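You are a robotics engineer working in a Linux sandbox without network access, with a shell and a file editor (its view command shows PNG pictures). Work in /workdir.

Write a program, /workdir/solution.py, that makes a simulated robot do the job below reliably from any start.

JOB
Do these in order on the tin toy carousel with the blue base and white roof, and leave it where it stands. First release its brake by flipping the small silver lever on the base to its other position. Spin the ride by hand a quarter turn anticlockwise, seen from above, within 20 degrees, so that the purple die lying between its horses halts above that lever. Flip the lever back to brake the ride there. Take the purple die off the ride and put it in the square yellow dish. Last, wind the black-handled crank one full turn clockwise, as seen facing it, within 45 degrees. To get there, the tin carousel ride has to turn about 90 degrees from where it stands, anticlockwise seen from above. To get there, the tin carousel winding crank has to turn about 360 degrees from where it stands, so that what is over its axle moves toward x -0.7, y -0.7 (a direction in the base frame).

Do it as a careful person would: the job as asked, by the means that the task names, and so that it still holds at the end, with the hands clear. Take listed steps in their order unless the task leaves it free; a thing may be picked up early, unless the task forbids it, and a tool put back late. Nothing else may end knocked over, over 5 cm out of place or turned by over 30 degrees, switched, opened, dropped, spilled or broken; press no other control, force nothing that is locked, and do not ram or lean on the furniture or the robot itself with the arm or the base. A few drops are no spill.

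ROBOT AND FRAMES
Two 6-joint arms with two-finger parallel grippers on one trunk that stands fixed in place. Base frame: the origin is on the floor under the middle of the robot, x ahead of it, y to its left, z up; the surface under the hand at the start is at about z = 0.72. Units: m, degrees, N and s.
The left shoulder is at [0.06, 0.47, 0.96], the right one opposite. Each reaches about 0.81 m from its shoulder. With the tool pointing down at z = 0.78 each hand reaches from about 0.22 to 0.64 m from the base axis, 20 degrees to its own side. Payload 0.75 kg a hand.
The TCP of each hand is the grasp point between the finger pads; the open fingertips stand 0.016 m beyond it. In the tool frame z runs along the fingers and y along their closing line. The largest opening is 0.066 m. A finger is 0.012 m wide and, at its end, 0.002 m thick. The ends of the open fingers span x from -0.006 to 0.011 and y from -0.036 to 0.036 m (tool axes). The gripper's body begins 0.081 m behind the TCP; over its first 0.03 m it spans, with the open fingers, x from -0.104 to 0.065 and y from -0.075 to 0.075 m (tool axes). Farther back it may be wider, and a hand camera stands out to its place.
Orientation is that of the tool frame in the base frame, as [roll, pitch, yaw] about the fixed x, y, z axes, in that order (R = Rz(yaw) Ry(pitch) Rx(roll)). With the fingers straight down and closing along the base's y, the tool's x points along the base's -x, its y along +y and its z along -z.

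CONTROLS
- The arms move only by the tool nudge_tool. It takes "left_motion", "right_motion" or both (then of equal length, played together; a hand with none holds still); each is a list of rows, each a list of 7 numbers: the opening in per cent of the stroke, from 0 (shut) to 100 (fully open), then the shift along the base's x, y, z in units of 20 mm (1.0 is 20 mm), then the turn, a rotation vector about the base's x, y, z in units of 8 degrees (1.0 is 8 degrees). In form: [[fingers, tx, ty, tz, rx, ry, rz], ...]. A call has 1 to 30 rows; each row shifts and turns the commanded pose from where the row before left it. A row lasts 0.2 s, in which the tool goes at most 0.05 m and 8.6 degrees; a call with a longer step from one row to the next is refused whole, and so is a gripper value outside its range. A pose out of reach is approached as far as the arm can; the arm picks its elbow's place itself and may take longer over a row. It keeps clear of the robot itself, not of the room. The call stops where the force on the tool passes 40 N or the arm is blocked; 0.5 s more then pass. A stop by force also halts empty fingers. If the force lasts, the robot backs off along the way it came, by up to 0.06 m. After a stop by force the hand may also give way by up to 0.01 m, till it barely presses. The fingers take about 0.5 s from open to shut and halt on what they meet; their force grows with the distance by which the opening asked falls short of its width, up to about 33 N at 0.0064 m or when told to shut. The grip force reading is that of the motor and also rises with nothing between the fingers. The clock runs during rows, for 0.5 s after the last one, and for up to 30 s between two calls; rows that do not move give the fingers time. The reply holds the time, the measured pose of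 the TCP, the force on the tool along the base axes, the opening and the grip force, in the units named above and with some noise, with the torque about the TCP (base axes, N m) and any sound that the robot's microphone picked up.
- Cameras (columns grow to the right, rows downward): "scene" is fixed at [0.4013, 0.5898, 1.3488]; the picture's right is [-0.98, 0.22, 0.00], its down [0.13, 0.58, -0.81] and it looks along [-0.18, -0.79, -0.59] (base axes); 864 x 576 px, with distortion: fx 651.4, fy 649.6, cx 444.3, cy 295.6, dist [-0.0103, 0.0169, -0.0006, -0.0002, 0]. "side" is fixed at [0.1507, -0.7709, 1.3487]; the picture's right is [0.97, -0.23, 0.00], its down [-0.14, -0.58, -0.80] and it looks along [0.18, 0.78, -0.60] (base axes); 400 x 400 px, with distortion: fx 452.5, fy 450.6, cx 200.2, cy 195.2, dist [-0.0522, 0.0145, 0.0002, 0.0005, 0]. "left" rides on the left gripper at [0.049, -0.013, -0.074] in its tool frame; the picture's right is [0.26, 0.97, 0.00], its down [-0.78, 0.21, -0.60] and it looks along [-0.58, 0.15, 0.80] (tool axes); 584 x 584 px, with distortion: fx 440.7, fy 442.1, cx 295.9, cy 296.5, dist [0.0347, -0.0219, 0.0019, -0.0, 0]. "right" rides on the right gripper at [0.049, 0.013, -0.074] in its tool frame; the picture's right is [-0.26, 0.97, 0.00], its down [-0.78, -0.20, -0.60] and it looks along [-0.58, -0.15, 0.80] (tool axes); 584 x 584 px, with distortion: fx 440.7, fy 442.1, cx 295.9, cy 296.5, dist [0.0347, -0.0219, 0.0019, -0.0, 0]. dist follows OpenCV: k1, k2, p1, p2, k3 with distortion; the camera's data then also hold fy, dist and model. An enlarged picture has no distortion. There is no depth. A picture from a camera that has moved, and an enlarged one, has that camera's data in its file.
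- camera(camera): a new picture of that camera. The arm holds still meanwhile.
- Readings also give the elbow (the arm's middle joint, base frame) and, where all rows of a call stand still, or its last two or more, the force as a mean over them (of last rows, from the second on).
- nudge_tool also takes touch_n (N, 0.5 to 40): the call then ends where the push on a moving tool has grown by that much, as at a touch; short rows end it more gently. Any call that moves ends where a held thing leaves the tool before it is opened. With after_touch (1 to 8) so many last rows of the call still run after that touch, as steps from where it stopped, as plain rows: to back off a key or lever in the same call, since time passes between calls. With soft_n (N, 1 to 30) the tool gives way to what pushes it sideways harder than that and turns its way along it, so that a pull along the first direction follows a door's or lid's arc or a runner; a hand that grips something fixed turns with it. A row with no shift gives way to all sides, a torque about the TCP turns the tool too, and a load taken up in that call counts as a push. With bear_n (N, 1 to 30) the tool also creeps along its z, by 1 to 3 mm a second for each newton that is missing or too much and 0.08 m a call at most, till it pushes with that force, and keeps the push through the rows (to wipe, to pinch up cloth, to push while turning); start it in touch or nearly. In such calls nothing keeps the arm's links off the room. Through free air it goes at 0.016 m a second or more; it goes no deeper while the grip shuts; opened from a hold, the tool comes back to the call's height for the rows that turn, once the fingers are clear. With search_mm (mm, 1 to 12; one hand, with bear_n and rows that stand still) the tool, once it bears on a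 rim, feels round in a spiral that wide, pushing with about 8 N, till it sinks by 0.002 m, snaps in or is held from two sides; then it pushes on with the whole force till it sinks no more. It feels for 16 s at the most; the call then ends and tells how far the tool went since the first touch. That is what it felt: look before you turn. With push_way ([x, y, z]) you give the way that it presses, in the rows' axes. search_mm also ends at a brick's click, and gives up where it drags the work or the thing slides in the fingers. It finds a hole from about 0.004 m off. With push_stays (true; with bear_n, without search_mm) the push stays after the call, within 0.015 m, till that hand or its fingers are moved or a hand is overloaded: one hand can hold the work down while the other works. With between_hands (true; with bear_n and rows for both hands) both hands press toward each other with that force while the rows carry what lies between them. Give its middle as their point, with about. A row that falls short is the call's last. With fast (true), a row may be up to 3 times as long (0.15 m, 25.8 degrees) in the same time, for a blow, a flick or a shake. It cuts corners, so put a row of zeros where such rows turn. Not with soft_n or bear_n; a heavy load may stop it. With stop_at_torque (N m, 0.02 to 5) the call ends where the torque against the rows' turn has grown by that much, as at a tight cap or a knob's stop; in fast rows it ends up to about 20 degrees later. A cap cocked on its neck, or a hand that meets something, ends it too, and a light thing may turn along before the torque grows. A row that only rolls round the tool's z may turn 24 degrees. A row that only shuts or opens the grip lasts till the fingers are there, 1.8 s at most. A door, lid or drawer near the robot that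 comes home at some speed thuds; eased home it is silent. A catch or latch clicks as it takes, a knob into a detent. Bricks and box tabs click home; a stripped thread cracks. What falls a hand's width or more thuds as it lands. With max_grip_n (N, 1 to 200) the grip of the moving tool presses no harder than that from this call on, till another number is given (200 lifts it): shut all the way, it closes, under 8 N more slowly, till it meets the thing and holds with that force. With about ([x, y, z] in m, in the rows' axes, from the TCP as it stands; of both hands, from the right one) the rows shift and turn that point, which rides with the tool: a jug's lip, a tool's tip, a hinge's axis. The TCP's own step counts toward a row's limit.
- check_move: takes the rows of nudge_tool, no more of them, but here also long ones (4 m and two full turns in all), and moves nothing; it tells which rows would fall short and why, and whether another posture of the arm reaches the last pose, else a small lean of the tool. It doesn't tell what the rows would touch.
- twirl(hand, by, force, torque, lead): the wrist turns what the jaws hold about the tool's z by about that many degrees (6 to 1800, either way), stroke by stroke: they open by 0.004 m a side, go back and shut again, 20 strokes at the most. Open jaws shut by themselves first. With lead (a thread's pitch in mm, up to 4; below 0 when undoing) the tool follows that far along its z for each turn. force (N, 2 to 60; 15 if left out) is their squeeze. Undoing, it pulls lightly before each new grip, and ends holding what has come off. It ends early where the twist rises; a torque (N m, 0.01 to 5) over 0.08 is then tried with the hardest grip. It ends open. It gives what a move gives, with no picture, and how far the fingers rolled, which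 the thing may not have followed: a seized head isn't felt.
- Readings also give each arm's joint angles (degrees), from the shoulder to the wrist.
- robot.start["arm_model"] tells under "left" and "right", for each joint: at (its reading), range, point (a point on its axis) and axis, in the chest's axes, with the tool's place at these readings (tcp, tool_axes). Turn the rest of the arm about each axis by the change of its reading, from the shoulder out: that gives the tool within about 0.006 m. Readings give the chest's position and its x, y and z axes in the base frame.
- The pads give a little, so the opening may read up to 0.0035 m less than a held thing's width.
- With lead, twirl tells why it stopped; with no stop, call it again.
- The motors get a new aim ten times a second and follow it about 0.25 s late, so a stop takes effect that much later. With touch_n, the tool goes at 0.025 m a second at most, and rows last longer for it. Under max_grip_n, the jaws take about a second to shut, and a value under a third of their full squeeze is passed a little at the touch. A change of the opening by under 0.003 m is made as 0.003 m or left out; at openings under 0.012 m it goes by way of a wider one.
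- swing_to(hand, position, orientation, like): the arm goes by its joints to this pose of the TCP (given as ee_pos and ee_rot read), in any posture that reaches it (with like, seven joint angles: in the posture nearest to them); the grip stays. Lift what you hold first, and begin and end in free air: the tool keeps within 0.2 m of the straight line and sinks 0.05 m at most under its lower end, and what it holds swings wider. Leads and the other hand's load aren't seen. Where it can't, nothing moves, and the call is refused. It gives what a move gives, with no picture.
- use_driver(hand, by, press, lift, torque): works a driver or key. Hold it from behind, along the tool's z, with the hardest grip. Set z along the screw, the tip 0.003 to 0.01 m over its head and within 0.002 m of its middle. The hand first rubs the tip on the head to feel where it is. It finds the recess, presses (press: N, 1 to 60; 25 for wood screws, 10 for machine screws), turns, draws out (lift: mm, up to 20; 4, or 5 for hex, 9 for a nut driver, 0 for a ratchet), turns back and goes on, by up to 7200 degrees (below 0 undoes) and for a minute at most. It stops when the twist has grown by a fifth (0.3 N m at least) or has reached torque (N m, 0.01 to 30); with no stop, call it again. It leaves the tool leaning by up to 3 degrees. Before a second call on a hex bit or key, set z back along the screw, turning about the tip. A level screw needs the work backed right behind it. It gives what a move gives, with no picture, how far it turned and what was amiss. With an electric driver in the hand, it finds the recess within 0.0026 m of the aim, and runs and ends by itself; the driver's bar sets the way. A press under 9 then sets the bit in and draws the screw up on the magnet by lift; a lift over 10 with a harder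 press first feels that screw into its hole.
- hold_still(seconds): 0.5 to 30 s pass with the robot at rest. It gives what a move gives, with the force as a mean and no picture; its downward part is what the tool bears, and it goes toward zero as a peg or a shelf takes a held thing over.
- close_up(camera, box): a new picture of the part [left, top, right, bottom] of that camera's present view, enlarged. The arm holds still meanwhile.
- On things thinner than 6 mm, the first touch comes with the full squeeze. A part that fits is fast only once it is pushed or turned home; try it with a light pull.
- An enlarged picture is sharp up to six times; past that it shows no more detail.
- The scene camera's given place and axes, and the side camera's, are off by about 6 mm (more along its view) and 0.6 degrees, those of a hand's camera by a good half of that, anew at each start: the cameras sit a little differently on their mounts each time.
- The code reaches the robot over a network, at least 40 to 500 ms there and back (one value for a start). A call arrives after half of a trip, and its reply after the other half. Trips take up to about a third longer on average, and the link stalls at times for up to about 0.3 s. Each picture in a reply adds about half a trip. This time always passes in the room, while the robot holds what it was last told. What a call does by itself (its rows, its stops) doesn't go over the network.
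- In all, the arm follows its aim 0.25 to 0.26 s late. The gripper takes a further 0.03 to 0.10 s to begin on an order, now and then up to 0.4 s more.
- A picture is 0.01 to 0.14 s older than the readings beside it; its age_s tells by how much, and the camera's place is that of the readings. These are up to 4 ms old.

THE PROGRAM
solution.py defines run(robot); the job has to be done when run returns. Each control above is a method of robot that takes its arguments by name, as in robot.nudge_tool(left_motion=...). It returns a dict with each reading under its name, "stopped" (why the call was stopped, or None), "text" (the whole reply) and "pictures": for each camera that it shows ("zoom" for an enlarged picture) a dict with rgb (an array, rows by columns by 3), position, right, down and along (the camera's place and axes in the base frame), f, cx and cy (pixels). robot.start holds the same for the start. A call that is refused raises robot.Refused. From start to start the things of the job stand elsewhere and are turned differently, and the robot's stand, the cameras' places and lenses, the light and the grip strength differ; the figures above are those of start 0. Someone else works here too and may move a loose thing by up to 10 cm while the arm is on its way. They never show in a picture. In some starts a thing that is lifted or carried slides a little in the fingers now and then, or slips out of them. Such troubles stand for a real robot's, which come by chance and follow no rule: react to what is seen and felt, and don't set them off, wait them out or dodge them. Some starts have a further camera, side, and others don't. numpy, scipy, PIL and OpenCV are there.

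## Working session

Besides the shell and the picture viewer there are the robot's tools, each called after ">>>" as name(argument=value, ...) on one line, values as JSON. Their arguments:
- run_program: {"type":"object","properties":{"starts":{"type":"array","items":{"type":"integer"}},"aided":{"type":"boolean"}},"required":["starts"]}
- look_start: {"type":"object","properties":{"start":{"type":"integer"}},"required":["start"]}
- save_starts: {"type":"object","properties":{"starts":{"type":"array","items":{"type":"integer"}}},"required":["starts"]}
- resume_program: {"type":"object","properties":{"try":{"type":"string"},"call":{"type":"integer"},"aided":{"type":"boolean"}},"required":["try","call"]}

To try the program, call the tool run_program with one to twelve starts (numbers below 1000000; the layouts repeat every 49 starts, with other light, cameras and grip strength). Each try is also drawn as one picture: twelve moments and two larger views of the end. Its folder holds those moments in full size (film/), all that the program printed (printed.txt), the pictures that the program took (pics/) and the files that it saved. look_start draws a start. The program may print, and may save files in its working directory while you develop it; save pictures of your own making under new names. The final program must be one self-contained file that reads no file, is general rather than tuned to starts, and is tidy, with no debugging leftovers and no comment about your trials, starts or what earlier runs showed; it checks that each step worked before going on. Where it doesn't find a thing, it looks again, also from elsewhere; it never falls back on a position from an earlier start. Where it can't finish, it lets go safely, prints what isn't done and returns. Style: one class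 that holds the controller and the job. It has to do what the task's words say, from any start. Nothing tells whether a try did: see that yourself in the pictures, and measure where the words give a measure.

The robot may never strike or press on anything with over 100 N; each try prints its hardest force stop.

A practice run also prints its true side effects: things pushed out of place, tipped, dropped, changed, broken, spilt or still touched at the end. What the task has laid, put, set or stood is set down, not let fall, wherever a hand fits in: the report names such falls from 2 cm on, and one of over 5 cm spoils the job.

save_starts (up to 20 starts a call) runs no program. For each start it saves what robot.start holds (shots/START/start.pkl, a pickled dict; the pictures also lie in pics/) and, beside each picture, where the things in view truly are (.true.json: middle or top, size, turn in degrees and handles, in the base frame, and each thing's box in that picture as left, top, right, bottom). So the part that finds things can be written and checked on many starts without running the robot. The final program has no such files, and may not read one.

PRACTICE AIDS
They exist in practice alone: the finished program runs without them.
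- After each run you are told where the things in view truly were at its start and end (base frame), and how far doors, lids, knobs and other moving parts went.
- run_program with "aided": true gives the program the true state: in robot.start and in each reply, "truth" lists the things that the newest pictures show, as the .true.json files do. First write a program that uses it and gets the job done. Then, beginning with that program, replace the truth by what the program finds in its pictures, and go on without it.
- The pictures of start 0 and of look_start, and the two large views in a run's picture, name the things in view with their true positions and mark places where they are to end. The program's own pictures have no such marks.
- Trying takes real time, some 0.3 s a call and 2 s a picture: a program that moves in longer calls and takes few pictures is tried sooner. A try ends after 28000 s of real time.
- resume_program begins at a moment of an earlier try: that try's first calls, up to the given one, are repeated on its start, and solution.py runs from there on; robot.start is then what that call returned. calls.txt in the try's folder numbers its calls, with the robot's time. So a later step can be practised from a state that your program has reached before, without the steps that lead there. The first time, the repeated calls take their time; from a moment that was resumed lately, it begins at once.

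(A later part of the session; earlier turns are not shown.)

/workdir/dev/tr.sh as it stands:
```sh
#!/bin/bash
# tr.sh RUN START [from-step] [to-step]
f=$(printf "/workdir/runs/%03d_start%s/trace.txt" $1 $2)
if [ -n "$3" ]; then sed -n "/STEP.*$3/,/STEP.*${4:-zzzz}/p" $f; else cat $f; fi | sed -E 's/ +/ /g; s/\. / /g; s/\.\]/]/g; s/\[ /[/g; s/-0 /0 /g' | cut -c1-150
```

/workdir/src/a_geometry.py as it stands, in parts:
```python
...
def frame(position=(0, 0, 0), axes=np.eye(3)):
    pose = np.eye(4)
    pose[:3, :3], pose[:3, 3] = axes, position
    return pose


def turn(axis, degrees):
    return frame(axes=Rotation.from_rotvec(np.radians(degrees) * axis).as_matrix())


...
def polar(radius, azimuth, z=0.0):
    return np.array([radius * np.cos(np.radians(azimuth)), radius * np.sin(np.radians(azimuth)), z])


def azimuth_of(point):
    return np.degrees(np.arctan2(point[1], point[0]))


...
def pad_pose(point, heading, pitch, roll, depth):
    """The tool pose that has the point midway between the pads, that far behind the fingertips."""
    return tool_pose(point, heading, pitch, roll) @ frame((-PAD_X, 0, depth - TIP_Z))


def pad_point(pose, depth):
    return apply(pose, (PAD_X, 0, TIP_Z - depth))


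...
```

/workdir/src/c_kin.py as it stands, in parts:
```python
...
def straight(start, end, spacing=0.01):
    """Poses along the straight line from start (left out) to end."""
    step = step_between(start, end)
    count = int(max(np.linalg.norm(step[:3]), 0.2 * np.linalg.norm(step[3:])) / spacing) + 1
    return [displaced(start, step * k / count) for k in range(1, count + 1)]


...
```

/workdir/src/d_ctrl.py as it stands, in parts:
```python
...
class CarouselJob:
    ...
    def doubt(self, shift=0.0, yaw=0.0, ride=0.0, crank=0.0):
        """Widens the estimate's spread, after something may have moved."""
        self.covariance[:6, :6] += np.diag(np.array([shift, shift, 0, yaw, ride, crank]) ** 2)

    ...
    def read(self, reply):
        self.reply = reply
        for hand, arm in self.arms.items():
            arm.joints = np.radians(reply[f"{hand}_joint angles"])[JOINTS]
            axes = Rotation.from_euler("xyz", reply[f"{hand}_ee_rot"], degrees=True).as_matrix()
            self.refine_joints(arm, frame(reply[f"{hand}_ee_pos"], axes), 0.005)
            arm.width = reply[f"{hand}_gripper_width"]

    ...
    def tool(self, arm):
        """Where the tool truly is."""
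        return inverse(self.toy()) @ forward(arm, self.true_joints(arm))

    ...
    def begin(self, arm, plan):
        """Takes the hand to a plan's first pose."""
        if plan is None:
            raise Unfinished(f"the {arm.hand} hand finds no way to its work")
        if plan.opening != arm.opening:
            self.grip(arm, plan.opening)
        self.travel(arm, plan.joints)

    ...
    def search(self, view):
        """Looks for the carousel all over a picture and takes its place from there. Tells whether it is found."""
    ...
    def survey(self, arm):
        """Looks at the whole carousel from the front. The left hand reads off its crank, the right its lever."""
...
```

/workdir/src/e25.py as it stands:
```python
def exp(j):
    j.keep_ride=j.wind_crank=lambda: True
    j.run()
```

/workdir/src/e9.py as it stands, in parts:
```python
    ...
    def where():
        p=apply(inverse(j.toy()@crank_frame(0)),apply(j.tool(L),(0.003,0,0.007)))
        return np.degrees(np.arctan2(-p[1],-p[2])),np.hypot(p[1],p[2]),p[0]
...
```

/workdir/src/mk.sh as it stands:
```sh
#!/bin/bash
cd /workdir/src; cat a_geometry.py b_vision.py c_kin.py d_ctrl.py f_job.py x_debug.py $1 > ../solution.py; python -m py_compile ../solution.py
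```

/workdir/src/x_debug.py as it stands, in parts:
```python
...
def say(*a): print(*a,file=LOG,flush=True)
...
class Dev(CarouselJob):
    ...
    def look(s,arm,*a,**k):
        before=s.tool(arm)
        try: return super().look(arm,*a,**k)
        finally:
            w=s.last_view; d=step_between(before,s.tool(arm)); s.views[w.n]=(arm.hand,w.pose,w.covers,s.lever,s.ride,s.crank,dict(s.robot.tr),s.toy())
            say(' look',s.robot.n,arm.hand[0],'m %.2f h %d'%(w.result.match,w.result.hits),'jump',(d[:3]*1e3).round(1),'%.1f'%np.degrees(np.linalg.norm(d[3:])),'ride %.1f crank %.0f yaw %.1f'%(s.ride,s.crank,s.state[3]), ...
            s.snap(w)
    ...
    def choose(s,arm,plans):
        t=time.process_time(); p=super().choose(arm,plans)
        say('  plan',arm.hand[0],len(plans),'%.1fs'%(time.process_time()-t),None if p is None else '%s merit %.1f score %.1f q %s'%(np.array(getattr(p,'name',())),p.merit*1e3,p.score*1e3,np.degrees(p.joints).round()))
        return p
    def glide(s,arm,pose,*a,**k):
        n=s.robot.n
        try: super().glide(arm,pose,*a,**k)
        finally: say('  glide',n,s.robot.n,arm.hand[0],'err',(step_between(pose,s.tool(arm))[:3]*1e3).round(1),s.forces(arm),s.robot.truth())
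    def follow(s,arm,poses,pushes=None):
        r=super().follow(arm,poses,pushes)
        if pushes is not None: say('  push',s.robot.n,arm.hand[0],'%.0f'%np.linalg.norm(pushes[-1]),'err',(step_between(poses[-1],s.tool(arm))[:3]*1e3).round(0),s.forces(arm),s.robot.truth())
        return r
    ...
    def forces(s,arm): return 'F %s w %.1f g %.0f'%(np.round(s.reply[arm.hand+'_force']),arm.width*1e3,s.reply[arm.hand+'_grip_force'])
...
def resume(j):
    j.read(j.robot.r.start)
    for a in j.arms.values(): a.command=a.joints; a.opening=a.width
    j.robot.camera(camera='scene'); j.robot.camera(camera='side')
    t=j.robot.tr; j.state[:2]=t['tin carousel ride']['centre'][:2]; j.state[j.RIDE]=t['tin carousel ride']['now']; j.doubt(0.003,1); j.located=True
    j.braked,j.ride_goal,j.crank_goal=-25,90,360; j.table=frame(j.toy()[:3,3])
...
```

```bash
cd /workdir/dev; for s in 311 360 409 507; do echo "== $s"; ./tr.sh 60 $s putting checking 2>/dev/null | grep -E "plan [lr] .*\[.+\] merit|glide|grip|SETBACK| die " | grep -v '\[\] merit' | grep -v 'plan r' | sed -n '4p;9,16p'; done
```

```text
== 311
 plan l 14 0.0s [-9.6289 19 5 1.8 5.3234 -2.6756] merit -28.8 score -31.0 q [70 27 110 -99 56 -45]
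 glide 112 113 l err [0.4 0 -0.4] F [-9 13 6] w 27.0 g 0 | T lev 0 ride 89.1 crank 0 c [0.52, 0.05] y 0
 die 114 [-24.7 -11 122.8] yaw 36 sc 0.84 T [-24 -9 123] yaw 36
 glide 114 116 l err [-2.9 -2.8 -0.8] F [-13 11 6] w 26.4 g 0 | T lev 0 ride 94.0 crank 0 c [0.52, 0.05] y 0
 die 117 [-22.2 -13.8 122.8] yaw 35 sc 0.69 T [-22 -13 123] yaw 36
 glide 117 119 l err [-2.3 -2.3 -0.5] F [-18 18 8] w 26.7 g 0 | T lev 0 ride 94.9 crank 0 c [0.523, 0.049] y 0
 grip 120 l F [-13 8 7] w 24.9 g 3
 grip 121 l F [-14 15 8] w 24.0 g 23
 glide 121 123 l err [0.7 1.8 -4.1] F [6 -14 -11] w 24.0 g 23 | T lev 0 ride 93.9 crank 0 c [0.524, 0.048] y 0
== 360
 plan l 14 0.0s [-9.2254 19 5 1.8 5.4123 -2.6185] merit -28.1 score -30.4 q [70 27 110 -98 56 -46]
 glide 112 116 l err [-0.3 0.6 -2.6] F [9 -14 -10] w 27.0 g 0 | T lev 0 ride 89.4 crank 0 c [0.521, 0.051] y 0
 die 117 [-25 -10.8 122.8] yaw 36 sc 0.78 T [-24 -10 123] yaw 36
 glide 117 119 l err [-2.1 -3.1 -1.7] F [7 -15 -11] w 26.6 g 0 | T lev 0 ride 94.4 crank 0 c [0.521, 0.051] y 0
 die 120 [-22.3 -14 122.8] yaw 35 sc 0.64 T [-22 -13 123] yaw 36
 glide 120 122 l err [-2.3 -2.4 -0.3] F [-4 -6 -11] w 26.6 g 0 | T lev 0 ride 95.4 crank 0 c [0.524, 0.05] y 0
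 grip 123 l F [-7 3 -2] w 19.0 g 3
 grip 124 l F [0 0 -1] w 0.0 g 24
 grip 125 l F [-4 5 0] w 6.1 g 0
== 409
 plan l 15 0.0s [-9.7509 19 5 1.8 6.0129 -2.3708] merit -25.3 score -27.5 q [70 27 110 -99 56 -45]
 glide 111 113 l err [-0.4 -0.2 -1.2] F [-9 14 7] w 26.9 g 0 | T lev 0 ride 88.4 crank 0 c [0.52, 0.05] y 0
 die 114 [-25.2 -10.4 122.8] yaw 36 sc 0.75 T [-24 -9 123] yaw 35
 glide 114 116 l err [-2 -2.3 -1.3] F [-12 15 8] w 26.4 g 0 | T lev 0 ride 93.8 crank 0 c [0.52, 0.05] y 0
 die 117 [-22.3 -13.4 122.8] yaw 34 sc 0.66 T [-22 -12 123] yaw 36
 glide 117 119 l err [-1.8 -2.4 -0.1] F [-10 3 -4] w 26.4 g 0 | T lev 0 ride 94.6 crank 0 c [0.523, 0.049] y 0
 grip 120 l F [-10 8 -1] w 19.7 g 3
 grip 121 l F [-6 5 1] w 17.0 g 23
 glide 121 123 l err [-0.5 0.4 -4 ] F [6 -18 -6] w 17.0 g 23 | T lev 0 ride 97.2 crank 0 c [0.525, 0.049] y 0
== 507
 plan l 13 0.0s [-9.0775 19 5 1.8 5.0278 -2.794 ] merit -30.4 score -32.6 q [70 27 109 -98 56 -46]
 glide 110 113 l err [-0.1 0.5 -1 ] F [0 0 -6] w 26.9 g 0 | T lev 0 ride 89.8 crank 0 c [0.52, 0.05] y 0
 die 114 [-25.2 -10.7 122.8] yaw 38 sc 0.75 T [-24 -10 123] yaw 36
 glide 114 116 l err [-2.5 -2.3 -0.8] F [-11 14 7] w 26.6 g 0 | T lev 0 ride 94.5 crank 0 c [0.52, 0.05] y 0
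 die 117 [-22.4 -13.8 122.8] yaw 34 sc 0.70 T [-21 -13 123] yaw 36
 glide 117 119 l err [-2.5 -2.1 -0.5] F [-16 18 10] w 26.6 g 0 | T lev 0 ride 95.6 crank 0 c [0.523, 0.049] y 0
 grip 120 l F [-15 14 8] w 18.9 g 2
 grip 121 l F [-2 4 0] w 0.0 g 26
 grip 122 l F [0 4 2] w 6.1 g 0
```

```bash
cd /workdir/dev; cat > sq.py <<'E'
import numpy as np
# 2D quasi-static die between two fingers; mm. x along heading, y to the left.
def sim(slant,left,right,depth,mu,col=None,H=9.,R=0.5):
    slant,left,right,depth,mu=np.broadcast_arrays(*[np.asarray(a,float) for a in (slant,left,right,depth,mu)])
    sh=slant.shape; th=np.radians(slant).ravel().copy(); L=left.ravel().copy(); Rr=right.ravel().copy(); D=depth.ravel(); mu=mu.ravel(); n=len(th)
    p=np.zeros(n,complex); tip=np.full(n,-14.); c2=47.; k=20.
    col=np.full(n,1e3+0j) if col is None else np.broadcast_to(col,sh).ravel()
    spring=np.zeros((11,n)); dp=np.zeros(n,complex); dth=np.zeros(n); squeeze=np.zeros(n); mid=None; Fx=np.zeros(n)
    for it in range(9000):
        closing=it>=4500
        if it==4500: mid=(np.degrees(th).copy(),p.copy())
        dx=0 if closing else np.clip(D-tip,0,0.006)*(Fx<25); dw=0.003*closing*(squeeze<25)*(L+Rr>1)
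        tip=tip+dx; L=L-dw; Rr=Rr-dw; e=np.exp(1j*th); C=[]
        def sd(q):
            l=(q-p)/e; a=np.abs(l.real)-(H-R); b=np.abs(l.imag)-(H-R)
            o=np.maximum(a,0)*np.sign(l.real)+1j*np.maximum(b,0)*np.sign(l.imag); d=np.abs(o)
            nn=np.where(d>0,o/np.maximum(d,1e-9),np.where(a>b,np.sign(l.real),1j*np.sign(l.imag)))
            return d+np.minimum(np.maximum(a,b),0)-R,-nn*e
        for y,s in ((L,1),(-Rr,-1)):
            q=tip+1j*y; d,nn=sd(q); v=dx-1j*s*dw; C.append((q,-d,nn,v,mu,s))
            for m in range(4):
                q=p+e*(H-R)*(1+1j)*1j**m; pen=np.where(q.real<tip,s*(q.imag-y)+R,-1); C.append((q,pen,np.full(n,-1j*s),v,mu,s))
        d,nn=sd(col); C.append((col+14*nn,14-d,nn,0,0.6,0))
        F=np.zeros(n,complex); T=np.zeros(n); sq={1:0,-1:0,0:0}; Fx=0
        for i,(q,pen,nn,v,m,s) in enumerate(C):
            fn=k*np.maximum(pen,0); t=1j*nn; rel=((v-dp-1j*dth*(q-p))/t).real
            spring[i]=np.clip(spring[i]+k*rel,-m*fn,m*fn); f=fn*nn+spring[i]*t
            F+=f; T+=(np.conj(q-p)*f).imag; sq[s]=sq[s]+np.abs(f.imag); Fx=Fx+abs(s)*f.real
        squeeze=np.maximum(sq[1],sq[-1])
        mag=np.sqrt(np.abs(F)**2+T**2/c2); g=np.maximum(0,1-1/np.maximum(mag,1e-9))*0.12/k
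        dp=g*F; dth=g*T/c2; p=p+dp; th=th+dth
    w=L+Rr; hw=np.degrees(th)
    full=2*(H-R)*(np.abs(np.cos(th))+np.abs(np.sin(th)))+2*R
    held=(w>14)&(sq[0]<0.3*squeeze+0.01)
    return [a.reshape(sh) for a in (held,w,hw,p,mid[0],mid[1])]
if __name__=='__main__':
    np.set_printoptions(linewidth=200,precision=0,suppress=True)
    # slant>0: die turned CCW; its left corner is the nearer one for slant<45
    sl,ri,de,mu=np.meshgrid([20,30,38,45,50],[7,8,9,10,11,13.5],[-4,-2,0,2,4,6],[0.5,0.9],indexing='ij')
    held,w,hw,p,mth,mp=sim(sl,14,ri,de,mu)
    for m in range(2):
      for i in range(5):
        print('mu',mu[0,0,0,m],'slant',sl[i,0,0,0])
        for j in range(6): print('  pad',ri[0,j,0,0],' '.join('%s%3.0f(%2.0f,%2.0f)'%('H' if held[i,j,k,m] else '-',mth[i,j,k,m],mp[i,j,k,m].real,mp[i,j,k,m].imag) for k in range(6)))
E
time python sq.py
```

```text
mu 0.5 slant 20
  pad 7.0 - 29( 2, 1) - 36( 3, 2) - 43( 4, 2) - 50( 5, 3) - 51( 6, 3) - 51( 8, 3)
  pad 8.0 - 28( 1, 1) - 35( 2, 1) - 42( 3, 2) - 50( 4, 2) - 50( 6, 2) - 50( 8, 2)
  pad 9.0 - 27( 1, 1) - 34( 2, 1) - 41( 3, 2) - 48( 3, 2) - 48( 5, 2) - 48( 7, 2)
  pad 10.0 - 26( 1, 1) - 33( 1, 1) - 40( 2, 1) - 47( 3, 2) - 47( 5, 2) - 47( 7, 2)
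  pad 11.0 - 25( 1, 0) - 32( 1, 1) - 39( 2, 1) - 46( 2, 1) H 49( 2, 1) H 49( 2, 1)
  pad 13.5 H 20( 0, 0) H 20( 0, 0) H 20( 0, 0) H 20( 0, 0) H 20( 0, 0) H 20( 0, 0)
mu 0.5 slant 30
  pad 7.0 - 37( 1, 1) - 44( 2, 1) - 51( 3, 2) - 55( 5, 2) - 55( 7, 2) - 55( 9, 2)
  pad 8.0 - 36( 1, 1) - 43( 2, 1) - 50( 3, 1) H 57( 3, 2) H 63( 4, 2) H 68( 4, 2)
  pad 9.0 - 34( 1, 0) - 41( 1, 1) - 49( 2, 1) H 55( 3, 1) H 61( 3, 2) H 66( 3, 2)
  pad 10.0 - 32( 0, 0) - 39( 1, 1) - 46( 2, 1) H 53( 2, 1) H 59( 3, 1) H 64( 3, 2)
  pad 11.0 - 30( 0, 0) - 37( 1, 0) - 44( 1, 1) H 51( 2, 1) H 57( 2, 1) H 59( 2, 1)
  pad 13.5 - 30( 0, 0) H 30( 0, 0) H 30( 0, 0) H 30( 0, 0) H 30( 0, 0) H 30( 0, 0)
mu 0.5 slant 38
  pad 7.0 - 44( 1, 1) - 51( 2, 1) - 58( 3, 2) H 64( 4, 2) H 69( 4, 3) H 73( 5, 3)
  pad 8.0 - 42( 1, 0) - 49( 2, 1) H 56( 2, 1) H 63( 3, 2) H 68( 3, 2) H 72( 4, 2)
  pad 9.0 - 39( 0, 0) - 47( 1, 1) H 54( 2, 1) H 60( 2, 1) H 65( 3, 1) H 70( 3, 2)
  pad 10.0 - 38( 0, 0) - 44( 1, 0) H 51( 1, 1) H 58( 2, 1) H 63( 2, 1) H 67( 2, 1)
  pad 11.0 - 38( 0, 0) - 41( 0, 0) - 48( 1, 0) H 55( 1, 1) H 60( 2, 1) H 63( 2, 1)
  pad 13.5 - 38( 0, 0) - 38( 0, 0) H 38( 0, 0) H 38( 0, 0) H 38( 0, 0) H 38( 0, 0)
mu 0.5 slant 45
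  pad 7.0 - 50( 1, 0) - 57( 2, 1) H 63( 3, 2) H 68( 3, 2) H 72( 4, 2) H 76( 4, 3)
  pad 8.0 - 47( 0, 0) - 55( 1, 1) H 61( 2, 1) H 67( 3, 2) H 71( 3, 2) H 74( 3, 2)
  pad 9.0 - 45( 0, 0) - 51( 1, 0) H 58( 1, 1) H 64( 2, 1) H 69( 2, 1) H 72( 2, 2)
  pad 10.0 - 45( 0, 0) - 48( 0, 0) H 55( 1, 0) H 61( 1, 1) H 66( 2, 1) H 69( 2, 1)
  pad 11.0 - 45( 0, 0) - 45( 0, 0) H 51( 0, 0) H 57( 1, 0) H 62( 1, 1) H 65( 1, 1)
  pad 13.5 - 45( 0, 0) - 45( 0, 0) - 45( 0, 0) H 45( 0, 0) H 45( 0, 0) H 45( 0, 0)
mu 0.5 slant 50
  pad 7.0 - 55( 1, 0) - 61( 2, 1) H 66( 3, 2) H 71( 3, 2) H 75( 3, 2) H 77( 4, 3)
  pad 8.0 - 51( 0, 0) - 58( 1, 1) H 64( 2, 1) H 69( 2, 1) H 73( 3, 2) H 76( 3, 2)
  pad 9.0 - 50( 0, 0) - 55( 0, 0) H 61( 1, 1) H 66( 2, 1) H 71( 2, 1) H 74( 2, 1)
  pad 10.0 - 50( 0, 0) - 50( 0, 0) H 57( 1, 0) H 63( 1, 1) H 67( 1, 1) H 71( 2, 1)
  pad 11.0 - 50( 0, 0) - 50( 0, 0) H 53( 0, 0) H 59( 1, 0) H 64( 1, 1) H 66( 1, 1)
  pad 13.5 - 50( 0, 0) - 50( 0, 0) H 50( 0, 0) H 50( 0, 0) H 50( 0, 0) H 50( 0, 0)
mu 0.9 slant 20
  pad 7.0 - 29( 2, 1) - 36( 3, 2) - 43( 4, 2) - 50( 5, 3) - 51( 6, 3) - 51( 8, 3)
  pad 8.0 - 28( 1, 1) - 35( 2, 1) - 42( 3, 2) - 50( 4, 2) - 50( 6, 2) - 50( 8, 2)
  pad 9.0 - 27( 1, 1) - 34( 2, 1) - 41( 3, 2) - 48( 3, 2) - 48( 5, 2) - 48( 7, 2)
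  pad 10.0 - 26( 1, 1) - 33( 1, 1) - 40( 2, 1) - 47( 3, 2) - 47( 5, 2) - 47( 7, 2)
  pad 11.0 - 25( 1, 0) - 32( 1, 1) - 39( 2, 1) - 46( 2, 1) H 52( 3, 1) H 52( 3, 1)
  pad 13.5 H 20( 0, 0) H 20( 0, 0) H 20( 0, 0) H 20( 0, 0) H 20( 0, 0) H 20( 0, 0)
mu 0.9 slant 30
  pad 7.0 - 37( 1, 1) - 44( 2, 1) - 51( 3, 2) - 56( 5, 2) - 56( 7, 2) - 56( 9, 2)
  pad 8.0 - 36( 1, 1) - 43( 2, 1) - 50( 3, 1) H 58( 3, 2) H 65( 4, 2) H 70( 4, 2)
  pad 9.0 - 34( 1, 0) - 41( 1, 1) - 49( 2, 1) H 56( 3, 1) H 63( 3, 2) H 68( 4, 2)
  pad 10.0 - 32( 0, 0) - 39( 1, 1) - 46( 2, 1) H 54( 2, 1) H 60( 3, 1) H 65( 3, 1)
  pad 11.0 - 30( 0, 0) - 37( 1, 0) - 44( 1, 1) H 51( 2, 1) H 58( 2, 1) H 63( 2, 1)
  pad 13.5 - 30( 0, 0) H 30( 0, 0) H 30( 0, 0) H 30( 0, 0) H 30( 0, 0) H 30( 0, 0)
mu 0.9 slant 38
  pad 7.0 - 44( 1, 1) - 51( 2, 1) - 58( 3, 2) H 66( 4, 2) H 72( 5, 2) H 76( 5, 3)
  pad 8.0 - 42( 1, 0) - 49( 2, 1) H 57( 2, 1) H 64( 3, 1) H 70( 4, 2) H 74( 4, 2)
  pad 9.0 - 39( 0, 0) - 47( 1, 1) H 54( 2, 1) H 61( 2, 1) H 67( 3, 1) H 72( 3, 1)
  pad 10.0 - 38( 0, 0) - 44( 1, 0) H 51( 1, 1) H 58( 2, 1) H 64( 2, 1) H 69( 2, 1)
  pad 11.0 - 38( 0, 0) - 41( 0, 0) - 48( 1, 0) H 55( 1, 0) H 61( 2, 1) H 66( 2, 1)
  pad 13.5 - 38( 0, 0) - 38( 0, 0) H 38( 0, 0) H 38( 0, 0) H 38( 0, 0) H 38( 0, 0)
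mu 0.9 slant 45
  pad 7.0 - 51( 1, 0) - 57( 2, 1) H 65( 3, 2) H 72( 4, 2) H 77( 4, 2) H 80( 4, 2)
  pad 8.0 - 47( 0, 0) - 55( 1, 1) H 62( 2, 1) H 69( 3, 1) H 74( 3, 2) H 78( 3, 2)
  pad 9.0 - 45( 0, 0) - 51( 1, 0) H 59( 1, 1) H 66( 2, 1) H 71( 2, 1) H 75( 3, 1)
  pad 10.0 - 45( 0, 0) - 48( 0, 0) H 55( 1, 0) H 62( 1, 0) H 67( 2, 1) H 71( 2, 1)
  pad 11.0 - 45( 0, 0) - 45( 0, 0) H 51( 0, 0) H 58( 1, 0) H 64( 1, 0) H 68( 2, 0)
  pad 13.5 - 45( 0, 0) - 45( 0, 0) H 45( 0, 0) H 45( 0, 0) H 45( 0, 0) H 45( 0, 0)
mu 0.9 slant 50
  pad 7.0 - 55( 1, 0) - 62( 2, 1) H 70( 3, 1) H 75( 4, 2) H 79( 4, 2) H 82( 4, 2)
  pad 8.0 - 52( 0, 0) - 59( 1, 1) H 66( 2, 1) H 72( 3, 1) H 77( 3, 1) H 80( 3, 2)
  pad 9.0 - 50( 0, 0) - 55( 0, 0) H 62( 1, 0) H 69( 2, 1) H 73( 2, 1) H 77( 2, 1)
  pad 10.0 - 50( 0, 0) - 50( 0, 0) H 58( 1, 0) H 64( 1, 0) H 69( 2, 1) H 73( 2, 1)
  pad 11.0 - 50( 0, 0) - 50( 0, 0) H 53( 0, 0) H 60( 1, 0) H 65( 1, 0) H 69( 1, 0)
  pad 13.5 - 50( 0, 0) - 50( 0, 0) H 50( 0, 0) H 50( 0, 0) H 50( 0, 0) H 50( 0, 0)
real	0m5.038s
user	0m5.054s
sys	0m0.024s
```

```bash
cd /workdir/dev; cat > sq2.py <<'E'
from sq import *
from multiprocessing import Pool
rng=np.random.default_rng(0); N=40
depths=np.array([-6,-4,-2,-1,0,1,2,4])
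def one(a):
    slant,col=a; half=9*(np.cos(np.radians(slant))+np.sin(np.radians(slant)))
    G=np.array([(half+0.8,half+0.8),(half+1.5,10.5),(half+1.5,9),(half+1,10),(half+0.5,9.5),(half+1.5,7.5)])
    lat=rng.normal(0,1.3,N); sl=slant+rng.normal(0,3,N); mu=rng.uniform(.4,.9,N)
    held=sim(sl,G[:,0,None,None]+lat,G[:,1,None,None]-lat,depths[:,None],mu,col)[0].mean(-1)
    return '\n'.join(['slant %s col %s depths %s'%(slant,col,depths)]+['  %.1f %.1f (%.1f) '%(*g,g.sum())+' '.join('%3.0f'%(100*h) for h in r) for g,r in zip(G,held)])
with Pool(2) as p:
    for r in p.map(one,[(40,None),(45,None),(52,None),(60,None),(75,None),(45,22.1-13.6j),(45,22.1+13.6j),(45,27.5+0j),(48,32+0j)]): print(r)
E
time python sq2.py
```

```text
slant 40 col None depths [-6 -4 -2 -1  0  1  2  4]
  13.5 13.5 (27.0)   0   0   2  30  90 100 100 100
  14.2 10.5 (24.7)   0   0   0   0  75  98  98  98
  14.2 9.0 (23.2)   0   0   0   0  72  92  92  92
  13.7 10.0 (23.7)   0   0   0   2  70  90  90  90
  13.2 9.5 (22.7)   0   0   0   8  50  68  68  68
  14.2 7.5 (21.7)   0   0   0   5  50  85  90  90
slant 45 col None depths [-6 -4 -2 -1  0  1  2  4]
  13.5 13.5 (27.1)   0   0   0  10  92 100 100 100
  14.2 10.5 (24.7)   0   0   0  12  92  92  92  92
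  14.2 9.0 (23.2)   0   0   0  22  82  85  85  85
  13.7 10.0 (23.7)   0   0   0  20  85  85  85  88
  13.2 9.5 (22.7)   0   0   0  25  68  68  68  68
  14.2 7.5 (21.7)   0   0   0  25  70  80  82  82
slant 52 col None depths [-6 -4 -2 -1  0  1  2  4]
  13.4 13.4 (26.9)   0   0  28  75  92 100 100 100
  14.1 10.5 (24.6)   0   0  28  88  98 100 100 100
  14.1 9.0 (23.1)   0   0  25  90  98  98  98  98
  13.6 10.0 (23.6)   0   0  28  88  92  95  95  95
  13.1 9.5 (22.6)   0   0  25  80  82  82  82  82
  14.1 7.5 (21.6)   0   0  42  80  92  95  95  95
slant 60 col None depths [-6 -4 -2 -1  0  1  2  4]
  13.1 13.1 (26.2)   0   5  75  78  78  92 100 100
  13.8 10.5 (24.3)   0   8  82  88  88  92  98  98
  13.8 9.0 (22.8)   0   5  82  88  88  88  88  88
  13.3 10.0 (23.3)   0   5  80  82  82  85  85  85
  12.8 9.5 (22.3)   0   5  68  70  70  70  70  70
  13.8 7.5 (21.3)   0   2  70  85  88  88  88  88
slant 75 col None depths [-6 -4 -2 -1  0  1  2  4]
  11.8 11.8 (23.6)  32  80  82  82  82  82  82  85
  12.5 10.5 (23.0)  32  82  92  92  92  95  95  95
  12.5 9.0 (21.5)  22  80  85  85  85  85  85  88
  12.0 10.0 (22.0)  28  75  82  82  85  85  85  85
  11.5 9.5 (21.0)  18  50  55  55  55  55  55  55
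  12.5 7.5 (20.0)  20  65  75  78  78  78  78  78
slant 45 col (22.1-13.6j) depths [-6 -4 -2 -1  0  1  2  4]
  13.5 13.5 (27.1)   0   0   8  45  95 100  95  95
  14.2 10.5 (24.7)   0   0   0  10  92 100 100 100
  14.2 9.0 (23.2)   0   0   0  32  90 100 100 100
  13.7 10.0 (23.7)   0   0   0  20  92 100 100 100
  13.2 9.5 (22.7)   0   0   0  22  62 100 100 100
  14.2 7.5 (21.7)   0   0   0  30  70  82  92 100
slant 45 col (22.1+13.6j) depths [-6 -4 -2 -1  0  1  2  4]
  13.5 13.5 (27.1)   0   0  15  28  92  92  90  88
  14.2 10.5 (24.7)   0   0  32  68  75  65  45  12
  14.2 9.0 (23.2)   0   0  45  70  57  28   8   2
  13.7 10.0 (23.7)   0   0  32  68  72  57  38   8
  13.2 9.5 (22.7)   0   0  30  57  72  52  40  10
  14.2 7.5 (21.7)   0   0  35  35  10   8   2   2
slant 45 col (27.5+0j) depths [-6 -4 -2 -1  0  1  2  4]
  13.5 13.5 (27.1)   0   0  98 100 100 100 100 100
  14.2 10.5 (24.7)   0   0  88 100 100 100 100 100
  14.2 9.0 (23.2)   0   0  70  98 100 100 100 100
  13.7 10.0 (23.7)   0   0  85 100 100 100 100 100
  13.2 9.5 (22.7)   0   0  80 100 100 100 100 100
  14.2 7.5 (21.7)   0   0  42  72  90  90  90  90
slant 48 col (32+0j) depths [-6 -4 -2 -1  0  1  2  4]
  13.5 13.5 (27.0)   0   0   0  25  98 100 100 100
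  14.2 10.5 (24.7)   0   0   0  45  95 100 100 100
  14.2 9.0 (23.2)   0   0   0  68  92  92 100 100
  13.7 10.0 (23.7)   0   0   0  62  90  90 100 100
  13.2 9.5 (22.7)   0   0   0  60  78  78  98 100
  14.2 7.5 (21.7)   0   0   8  50  78  85  98 100
real	0m50.608s
user	1m30.650s
sys	0m0.065s
```

```bash
cd /workdir/src; ls ../shots | tr '\n' ' '; cat > e27.py <<'E'
RESUME=311
def exp(j):
    resume(j); arm=j.left
    j.survey(j.right); j.survey(arm)
    first=True; out=[]
    for heading,pitch,roll,dz in [(-9,19,0,0),(-13,19,0,0),(-17,19,0,0),(-13,19,0,-2),(-13,19,0,3),(-13,17,0,0),(-13,15,0,0),(-13,13,0,0),(-13,11,0,0),(-13,23,0,0),(-13,19,12,2),(-13,19,-12,2),(-13,19,0,0)]:
        ride=j.ride-90
        def pose(back): return turn(Z,ride)@frame(polar(-back,heading,0.004+dz*1e-3+0.08*back+max(0,back-0.05)))@pad_pose((-0.024,-0.010,0.1228),heading,pitch,roll,0.0)
        plan=SimpleNamespace(poses=[pose(b) for b in (0.11,0.05,0)],opening=0.027,merit=0)
        if first: j.begin(arm,j.choose(arm,[plan])); first=False
        try:
            j.glide(arm,pose(0.04),0.003); j.doubt(0.002,1,3); j.look(arm,False); ride=j.ride-90
            j.glide(arm,pose(0.008),0.0015,0.005)
            c0=np.array(j.robot.tr['tin carousel ride']['centre']); p0=pose(0)
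            for d in np.arange(-0.004,0.02,0.002):
                goal=frame(polar(d,heading+ride))@p0
                j.follow(arm,[goal],[np.zeros(3)]); e=turn(Z,-heading-ride)[:3,:3]@(j.tool(arm)-goal)[:3,3]
                say('     ',round(d*1e3),(e*1e3).round(1),j.forces(arm))
                if e[0]<-0.0035: break
            j.doubt(0.002,1,3); j.look(arm,False)
            t=turn(Z,90-j.ride)@j.tool(arm); out.append((t,arm.width))
            say('PROBE',heading,pitch,roll,dz,'tip',(pad_point(t,0)*1e3).round(1),'head %.1f pitch %.1f'%(azimuth_of(t[:3,2]),-np.degrees(np.arcsin(t[2,2]))),'w %.1f'%(arm.width*1e3),'ride %+.1f'%(j.ride-90-ride),'toy',((np.array(j.robot.tr['tin carousel ride']['centre'])-c0)*1e3).round()[:2])
        except Unfinished as e: say('PROBE fail',e)
        j.follow(arm,straight(j.tool(arm),pose(0.04)))
    pickle.dump(out,open('probes.pkl','wb'))
E
./mk.sh e27.py
```

```text
0 1 10 11 12 13 14 15 16 17 18 19 2 20 21 22 23 24 25 26 27 28 29 3 30 31 32 33 34 35 36 37 38 39 4 40 41 42 43 44 45 46 47 48 5 500 501 502 503 504 505 506 507 508 509 510 511 512 513 514 515 516 517 518 519 520 521 522 523 524 525 526 527 528 529 530 531 532 533 534 535 536 537 538 539 540 541 542 543 544 545 546 547 548 549 550 551 552 553 554 555 556 557 558 559 6 7 8 9 
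```

>>> save_starts(starts=[311,360,409])

```text
shots/311: start.pkl, pics/000_scene.true.json, pics/000_right.true.json, pics/000_left.true.json, pics/000_side.true.json
shots/360: start.pkl, pics/000_scene.true.json, pics/000_right.true.json, pics/000_left.true.json, pics/000_side.true.json
shots/409: start.pkl, pics/000_scene.true.json, pics/000_right.true.json, pics/000_left.true.json, pics/000_side.true.json
```

>>> resume_program(try="060_start311", call=169, aided=true)

```text
refused: call: 1 to 166 in that try
```

```bash
cd /workdir/dev; ./tr.sh 61 311 | grep -E "PROBE|STOP"; ./tr.sh 61 311 | sed -n '12,45p'
```

```text
cat: /workdir/runs/061_start311/trace.txt: No such file or directory
cat: /workdir/runs/061_start311/trace.txt: No such file or directory
```

>>> resume_program(try="060_start311", call=166, aided=true)

```text
start 311: the program crashed; ended at 564 s after 213 calls; force stops 2, the hardest at 118 N; side effects: carousel was pushed out of place; picture: runs/062_start311/film.png
truly, at the start (base frame, m): tin carousel brake lever middle [0.38, 0.051, 0.763], turned to -0.0 degrees (shut 0.0, open 50.0); tin carousel ride middle [0.52, 0.05, 0.95], turned to 0.0 degrees (shut 0.0, open 360.0); game die middle [0.51, 0.074, 0.843], turned -145.0 degrees; finished badge dish middle [0.387, -0.341, 0.732], turned 43.0 degrees; tin carousel winding crank middle [0.404, 0.166, 0.744], turned to -0.0 degrees (shut 0.0, open 360.0); tin carousel middle [0.52, 0.05, 0.773], turned -135.0 degrees
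truly, at the end (base frame, m): tin carousel brake lever middle [0.452, -0.027, 0.763], turned to -0.0 degrees (shut 0.0, open 50.0); tin carousel ride middle [0.591, -0.012, 0.95], turned to 51.5 degrees (shut 0.0, open 360.0); game die middle [0.387, -0.344, 0.733], turned -74.0 degrees; finished badge dish middle [0.387, -0.341, 0.732], turned 43.0 degrees; tin carousel winding crank middle [0.463, 0.09, 0.744], turned to 1.4 degrees (shut 0.0, open 360.0); tin carousel middle [0.591, -0.012, 0.773], turned -128.0 degrees; toy car middle [0.78, -0.005, 0.835], turned 4.0 degrees; toy truck middle [0.78, 0.12, 0.837], turned 8.0 degrees; cat figurine middle [0.89, 0.065, 0.965], turned -75.0 degrees; duck figurine middle [0.888, -0.04, 0.959], turned -83.0 degrees; toy truck middle [0.78, -0.255, 0.837], turned 4.0 degrees; toy truck middle [0.33, -0.51, 0.733], turned -140.0 degrees; horse figurine middle [0.882, 0.171, 0.976], turned -94.0 degrees; toy robot middle [0.36, -0.67, 0.786], turned -90.0 degrees; trophy cup middle [0.89, -0.145, 0.963], turned -80.0 degrees; soft dusting brush middle [0.48, -0.57, 0.74], turned -90.0 degrees
truly, parts that move: tin carousel brake lever turns from 0 (shut) to 50 (open) degrees: -0 at the start, -0 to 50 on the way, -0 at the end; tin carousel ride turns from 0 (shut) to 360 (open) degrees: 0 at the start, -1.2 to 95.8 on the way, 51.5 at the end; tin carousel winding crank turns from 0 (shut) to 360 (open) degrees: -0 at the start, -0 to 1.4 on the way, 1.4 at the end
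cpu 14
Traceback (most recent call last):
  File "solution.py", line 1676, in run
    try: exp(j)
         ~~~^^^
  File "solution.py", line 1701, in exp
    j.follow(arm,straight(j.tool(arm),pose(0.04)))
    ~~~~~~~~^^^^^^^^^^^^^^^^^^^^^^^^^^^^^^^^^^^^^^
  File "solution.py", line 1652, in follow
    r=super().follow(arm,poses,pushes)
  File "solution.py", line 637, in follow
    raise Unfinished(f"the {arm.hand} arm can't reach")
<run_path>.Unfinished: the left arm can't reach
```

```bash
cd /workdir/dev; ./tr.sh 61 311 | grep -E "PROBE|STOP"; ./tr.sh 61 311 | sed -n '12,45p'
```

```text
cat: /workdir/runs/061_start311/trace.txt: No such file or directory
cat: /workdir/runs/061_start311/trace.txt: No such file or directory
```

```bash
cd /workdir/dev; ./tr.sh 62 311 | grep -E "PROBE|STOP"; ./tr.sh 62 311 | sed -n '14,30p'; ./tr.sh 62 311 | tail -42
```

```text
PROBE -9 19 0 0 tip [-24.5 -12.2 126.2] head -14.4 pitch 19.3 w 26.4 ride +4.6 toy [1 0]
PROBE -13 19 0 0 tip [-23.4 -12.9 126.5] head -15.9 pitch 19.0 w 26.7 ride +2.3 toy [3 -1]
PROBE -17 19 0 0 tip [-17.5 -16.1 124.3] head -16.0 pitch 19.3 w 26.7 ride -1.4 toy [9 -5]
PROBE -13 19 0 -2 tip [-13 -17.6 122.4] head -14.5 pitch 19.1 w 26.4 ride +0.8 toy [13 -7]
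PROBE -13 19 0 3 tip [-21.6 -14.2 128.9] head -16.5 pitch 19.1 w 25.8 ride +2.7 toy [3 -2]
PROBE -13 17 0 0 tip [-10.3 -17.7 123.9] head -10.1 pitch 17.0 w 26.1 ride -3.2 toy [13 -7]
PROBE -13 15 0 0 tip [-10.6 -17.8 126.3] head -11.3 pitch 15.1 w 26.1 ride -1.9 toy [10 -6]
PROBE -13 13 0 0 tip [-11 -20.1 125.4] head -12.4 pitch 13.1 w 25.5 ride -1.2 toy [11 -5]
PROBE -13 11 0 0 tip [-11.2 -21 128.1] head -13.8 pitch 10.7 w 25.2 ride +0.2 toy [12 -5]
PROBE -13 23 0 0 tip [-19.6 -15 122.4] head -15.6 pitch 23.6 w 26.1 ride +1.6 toy [5 -7]
PROBE -13 19 12 2 tip [-25.1 -14.2 125.7] head -16.9 pitch 19.6 w 23.7 ride +3.0 toy [0 0]
 STOPPED 200 stopped in row 3 (left hand): the force on the tool passed its limit at 40 N (the readings are from after the 
 STOPPED 201 stopped in row 3 (left hand): the force on the tool passed its limit at 118 N (the readings are from after the
PROBE -13 19 -12 2 tip [-5.9 -19 139.5] head -13.5 pitch 18.4 w 26.4 ride +0.0 toy [-4 -22]
PROBE fail the left arm can't reach
 look 22 l m 0.77 h 135 jump [-6.1 -5.1 -1.6] 1.5 ride 90.1 crank -2 yaw -0.1 | T lev 0 ride 88.9 crank 0 c [0.524, 0.048] y 0
 glide 22 23 l err [-0.8 -0.2 0.2] F [-10 15 5] w 27.0 g 0 | T lev 0 ride 90.3 crank 0 c [0.524, 0.048] y 0
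 push 24 l 0 err [-2 -1 -0] F [-11 15 6] w 26.7 g 0 | T lev 0 ride 91.7 crank 0 c [0.524, 0.048] y 0
 -4 [-1.5 -1.6 -0.2] F [-11 15 6] w 26.7 g 0
 push 25 l 0 err [-3 -3 0] F [-11 15 7] w 26.4 g 0 | T lev 0 ride 92.9 crank 0 c [0.524, 0.048] y 0
 -2 [-2.5 -3.2 0 ] F [-11 15 7] w 26.4 g 0
 push 26 l 0 err [-4 -4 0] F [-13 14 7] w 26.4 g 0 | T lev 0 ride 94.1 crank 0 c [0.524, 0.048] y 0
 0 [-3.1 -4.3 0.2] F [-13 14 7] w 26.4 g 0
 push 27 l 0 err [-2 -3 -0] F [-12 15 6] w 26.7 g 0 | T lev 0 ride 95.0 crank 0 c [0.524, 0.048] y 0
 2 [-1.9 -3.4 -0.2] F [-12 15 6] w 26.7 g 0
 push 28 l 0 err [-3 -3 -0] F [-11 13 7] w 26.7 g 0 | T lev 0 ride 95.2 crank 0 c [0.524, 0.048] y 0
 4 [-2.8 -3.2 -0.3] F [-11 13 7] w 26.7 g 0
 push 29 l 0 err [-5 -4 -0] F [-18 18 8] w 26.4 g 0 | T lev 0 ride 95.8 crank 0 c [0.525, 0.048] y 0
 6 [-4 -4.2 -0.3] F [-18 18 8] w 26.4 g 0
 look 30 l m 0.71 h 57 jump [-0.7 0.6 -0.3] 0.6 ride 94.7 crank -2 yaw 0.3 | T lev 0 ride 95.8 crank 0 c [0.525, 0.048] y 0
PROBE -9 19 0 0 tip [-24.5 -12.2 126.2] head -14.4 pitch 19.3 w 26.4 ride +4.6 toy [1 0]
 glide 31 32 l err [-0.7 -0.4 -1.2] F [-2 4 -8] w 27.0 g 0 | T lev 0 ride 87.7 crank 0 c [0.521, 0.05] y 0
 2 [-2.7 -3.4 -3.1] F [-23 19 8] w 24.9 g 0
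 push 186 l 0 err [-6 -2 -3] F [-27 21 9] w 24.3 g 0 | T lev 0 ride 67.5 crank 0 c [0.595, 0.01] y 4
 4 [-3.3 -5.1 -3.4] F [-27 21 9] w 24.3 g 0
 push 187 l 0 err [-7 -3 -4] F [-29 22 9] w 23.7 g 0 | T lev 0 ride 68.7 crank 0 c [0.595, 0.01] y 4
 6 [-4.2 -6.7 -3.9] F [-29 22 9] w 23.7 g 0
 look 188 l m 0.83 h 76 jump [0.1 1.6 1 ] 0.4 ride 72.6 crank -2 yaw -0.7 | T lev 0 ride 68.7 crank 0 c [0.595, 0.01] y 4
PROBE -13 19 12 2 tip [-25.1 -14.2 125.7] head -16.9 pitch 19.6 w 23.7 ride +3.0 toy [0 0]
 glide 189 190 l err [0.7 0.3 -0.5] F [-9 12 7] w 27.0 g 0 | T lev 0 ride 64.9 crank 0 c [0.595, 0.01] y 4
 look 191 l m 0.84 h 83 jump [0.6 -0.4 -0.4] 0.4 ride 70.8 crank -2 yaw -1.2 | T lev 0 ride 64.9 crank 0 c [0.595, 0.01] y 4
 glide 191 195 l err [-1.6 -2.6 -0.6] F [-23 19 7] w 24.9 g 0 | T lev 0 ride 67.0 crank 0 c [0.595, 0.01] y 4
 push 196 l 0 err [-4 -4 -0] F [-27 20 9] w 23.7 g 0 | T lev 0 ride 69.0 crank 0 c [0.595, 0.01] y 4
 -4 [-1.4 -5.6 -0.1] F [-27 20 9] w 23.7 g 0
 push 197 l 0 err [-6 -4 -1] F [-29 21 8] w 23.1 g 0 | T lev 0 ride 69.8 crank 0 c [0.595, 0.01] y 4
 -2 [-2.7 -6.9 -0.5] F [-29 21 8] w 23.1 g 0
 push 198 l 0 err [-7 -7 -1] F [-28 21 10] w 22.5 g 0 | T lev 0 ride 72.0 crank 0 c [0.595, 0.01] y 4
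 0 [-2.1 -9.3 -0.5] F [-28 21 10] w 22.5 g 0
 push 199 l 0 err [-8 -9 -0] F [-29 18 10] w 22.5 g 0 | T lev 0 ride 73.5 crank 0 c [0.595, 0.01] y 4
 2 [-2.1 -11.8 -0.2] F [-29 18 10] w 22.5 g 0
 STOPPED 200 stopped in row 3 (left hand): the force on the tool passed its limit at 40 N (the readings are from after the 
 push 200 l 0 err [-9 -9 -1] F [-4 2 0] w 22.5 g 0 | T lev 0 ride 73.0 crank 0 c [0.595, 0.009] y 4
 4 [-3.5 -12.3 -0.7] F [-4 2 0] w 22.5 g 0
 STOPPED 201 stopped in row 3 (left hand): the force on the tool passed its limit at 118 N (the readings are from after the
 push 201 l 0 err [-6 -12 11] F [3 -5 0] w 26.1 g 0 | T lev 0 ride 53.2 crank 1 c [0.578, -0.015] y 7
 6 [1.2 -13 10.7] F [3 -5 0] w 26.1 g 0
 push 202 l 0 err [-7 -10 11] F [-3 -8 5] w 26.1 g 0 | T lev 0 ride 53.1 crank 1 c [0.578, -0.015] y 7
 8 [-0.5 -12.6 10.9] F [-3 -8 5] w 26.1 g 0
 push 203 l 0 err [-3 -9 11] F [-23 13 6] w 26.1 g 0 | T lev 0 ride 54.0 crank 1 c [0.583, -0.013] y 7
 10 [1.8 -9 10.7] F [-23 13 6] w 26.1 g 0
 push 204 l 0 err [-5 -7 11] F [-22 12 10] w 26.1 g 0 | T lev 0 ride 53.9 crank 1 c [0.583, -0.013] y 7
 12 [-0.1 -8.9 10.7] F [-22 12 10] w 26.1 g 0
 push 205 l 0 err [-1 -7 11] F [-19 9 7] w 26.4 g 0 | T lev 0 ride 54.5 crank 1 c [0.588, -0.012] y 7
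 14 [2.5 -6.8 11.2] F [-19 9 7] w 26.4 g 0
 push 206 l 0 err [-3 -6 10] F [-22 15 5] w 26.4 g 0 | T lev 0 ride 54.5 crank 1 c [0.588, -0.012] y 7
 16 [0.7 -6.6 10.4] F [-22 15 5] w 26.4 g 0
 push 207 l 0 err [-1 -5 11] F [-24 15 6] w 26.4 g 0 | T lev 0 ride 55.2 crank 1 c [0.591, -0.012] y 7
 18 [1.6 -5 10.5] F [-24 15 6] w 26.4 g 0
 look 208 l m 0.07 h 5 jump [0.3 0.3 0.1] 0.1 ride 70.8 crank -2 yaw -1.2 | T lev 0 ride 55.2 crank 1 c [0.591, -0.012] y 7
PROBE -13 19 -12 2 tip [-5.9 -19 139.5] head -13.5 pitch 18.4 w 26.4 ride +0.0 toy [-4 -22]
 glide 209 212 l err [2.1 1.6 -0.6] F [-9 12 7] w 26.7 g 0 | T lev 0 ride 51.5 crank 1 c [0.591, -0.012] y 7
 look 213 l m 0.89 h 120 jump [1.3 17.9 -0.6] 2.0 ride 62.2 crank -2 yaw -2.6 | T lev 0 ride 51.5 crank 1 c [0.591, -0.012] y 7
 glide 213 213 l err [-25.9 29.7 1.4] F [-9 12 7] w 26.7 g 0 | T lev 0 ride 51.5 crank 1 c [0.591, -0.012] y 7
PROBE fail the left arm can't reach
```

```bash
cd /workdir/dev; python - <<'E'
import re,numpy as np
L=open('/workdir/runs/062_start311/trace.txt').read().split('\n')
rows=[];c0=None
for l in L:
    m=re.search(r'ride (\S+) crank \S+ c \[(\S+), (\S+)\] y (\S+)',l)
    if m: T=np.array(list(map(float,m.groups())))
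    if l.strip().startswith('glide'): T0=T
    m=re.match(r'\s+(-?\d+) \[(.*?)\] F .* w (\S+)',l)
    if m: rows.append((int(m[1]),list(map(float,m[2].split())),T,float(m[3])))
    if l.strip().startswith('look') and not rows: lk=re.sub(' +',' ',l)[:110]
    if l.startswith('PROBE') and rows:
        h=np.radians(float(l.split()[1])+T0[0]+T0[3]-90); u=np.array([np.cos(h),np.sin(h)])
        print(l.split('tip')[0],' '.join('%.0f'%(d+e[0]-(T-T0)[1:3]@u*1e3) for d,e,T,w in rows),'| ride0',T0[0]); print('      ',lk); rows=[]
E
```

```text
PROBE -9 19 0 0  -6 -4 -3 0 1 1 | ride0 90.3
        look 22 l m 0.77 h 135 jump [-6.1 -5.1 -1.6] 1.5 ride 90.1 crank -2 yaw -0.1 | T lev -0 ride 88.9 crank -0 c 
PROBE -13 19 0 0  -6 -3 -0 0 1 1 1 | ride0 87.0
        look 33 l m 0.83 h 121 jump [ 5. -1.9 0.2] 0.5 ride 88.8 crank -2 yaw -0.1 | T lev -0 ride 87.7 crank -0 c [0
PROBE -17 19 0 0  -5 -3 -1 -0 -0 -0 0 0 -0 -0 | ride0 80.9
        look 45 l m 0.80 h 130 jump [ 0.1 -0.6 0.2] 0.5 ride 86.3 crank -2 yaw -0.5 | T lev -0 ride 84.8 crank -0 c [
PROBE -13 19 0 -2  -5 -3 -1 -0 1 1 1 1 1 1 1 1 | ride0 77.9
        look 60 l m 0.84 h 154 jump [-6.2 3.9 1.8] 0.4 ride 80.6 crank -2 yaw -0.4 | T lev -0 ride 79.0 crank -0 c [0
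PROBE -13 19 0 3  -4 -2 -1 1 1 2 3 3 | ride0 76.0
        look 77 l m 0.86 h 150 jump [-8.5 6.5 2.7] 0.6 ride 78.1 crank -2 yaw 0.1 | T lev -0 ride 76.7 crank -0 c [0.
PROBE -13 17 0 0  -4 -3 -2 0 2 2 2 1 2 1 1 1 | ride0 75.5
        look 91 l m 0.86 h 150 jump [-1.7 0.5 0.5] 0.3 ride 78.0 crank -2 yaw 0.1 | T lev -0 ride 76.8 crank -0 c [0.
PROBE -13 15 0 0  -4 -2 -1 -0 2 3 4 4 3 3 3 3 | ride0 70.7
        look 108 l m 0.90 h 148 jump [-8. 4.7 2.3] 0.4 ride 73.8 crank -2 yaw -0.3 | T lev -0 ride 71.7 crank -0 c [0
PROBE -13 13 0 0  -5 -3 -1 -0 0 2 2 3 3 3 4 4 | ride0 69.0
        look 125 l m 0.91 h 148 jump [-8.4 5.2 1.5] 0.3 ride 73.2 crank -2 yaw -0.5 | T lev -0 ride 70.5 crank -0 c [
PROBE -13 11 0 0  -4 -2 -1 -0 0 1 1 2 2 3 3 3 | ride0 69.5
        look 142 l m 0.83 h 131 jump [-8.3 5. 2.1] 0.3 ride 72.2 crank -2 yaw -0.6 | T lev -0 ride 68.9 crank -0 c [0
PROBE -13 23 0 0  -3 -3 -1 0 0 0 0 1 0 | ride0 70.1
        look 163 l m 0.90 h 146 jump [-8.5 4.9 2.1] 0.4 ride 72.0 crank -2 yaw -0.2 | T lev -0 ride 69.5 crank -0 c [
PROBE -13 19 12 2  -5 -4 -3 -1 1 2 | ride0 63.4
        look 180 l m 0.91 h 150 jump [-4.5 2.9 1.1] 0.9 ride 69.6 crank -2 yaw -1.0 | T lev -0 ride 64.9 crank -0 c [
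PROBE -13 19 -12 2  -5 -5 -2 -0 -0 8 9 10 10 11 11 11 | ride0 67.0
        look 191 l m 0.84 h 83 jump [ 0.6 -0.4 -0.4] 0.4 ride 70.8 crank -2 yaw -1.2 | T lev -0 ride 64.9 crank -0 c 
```

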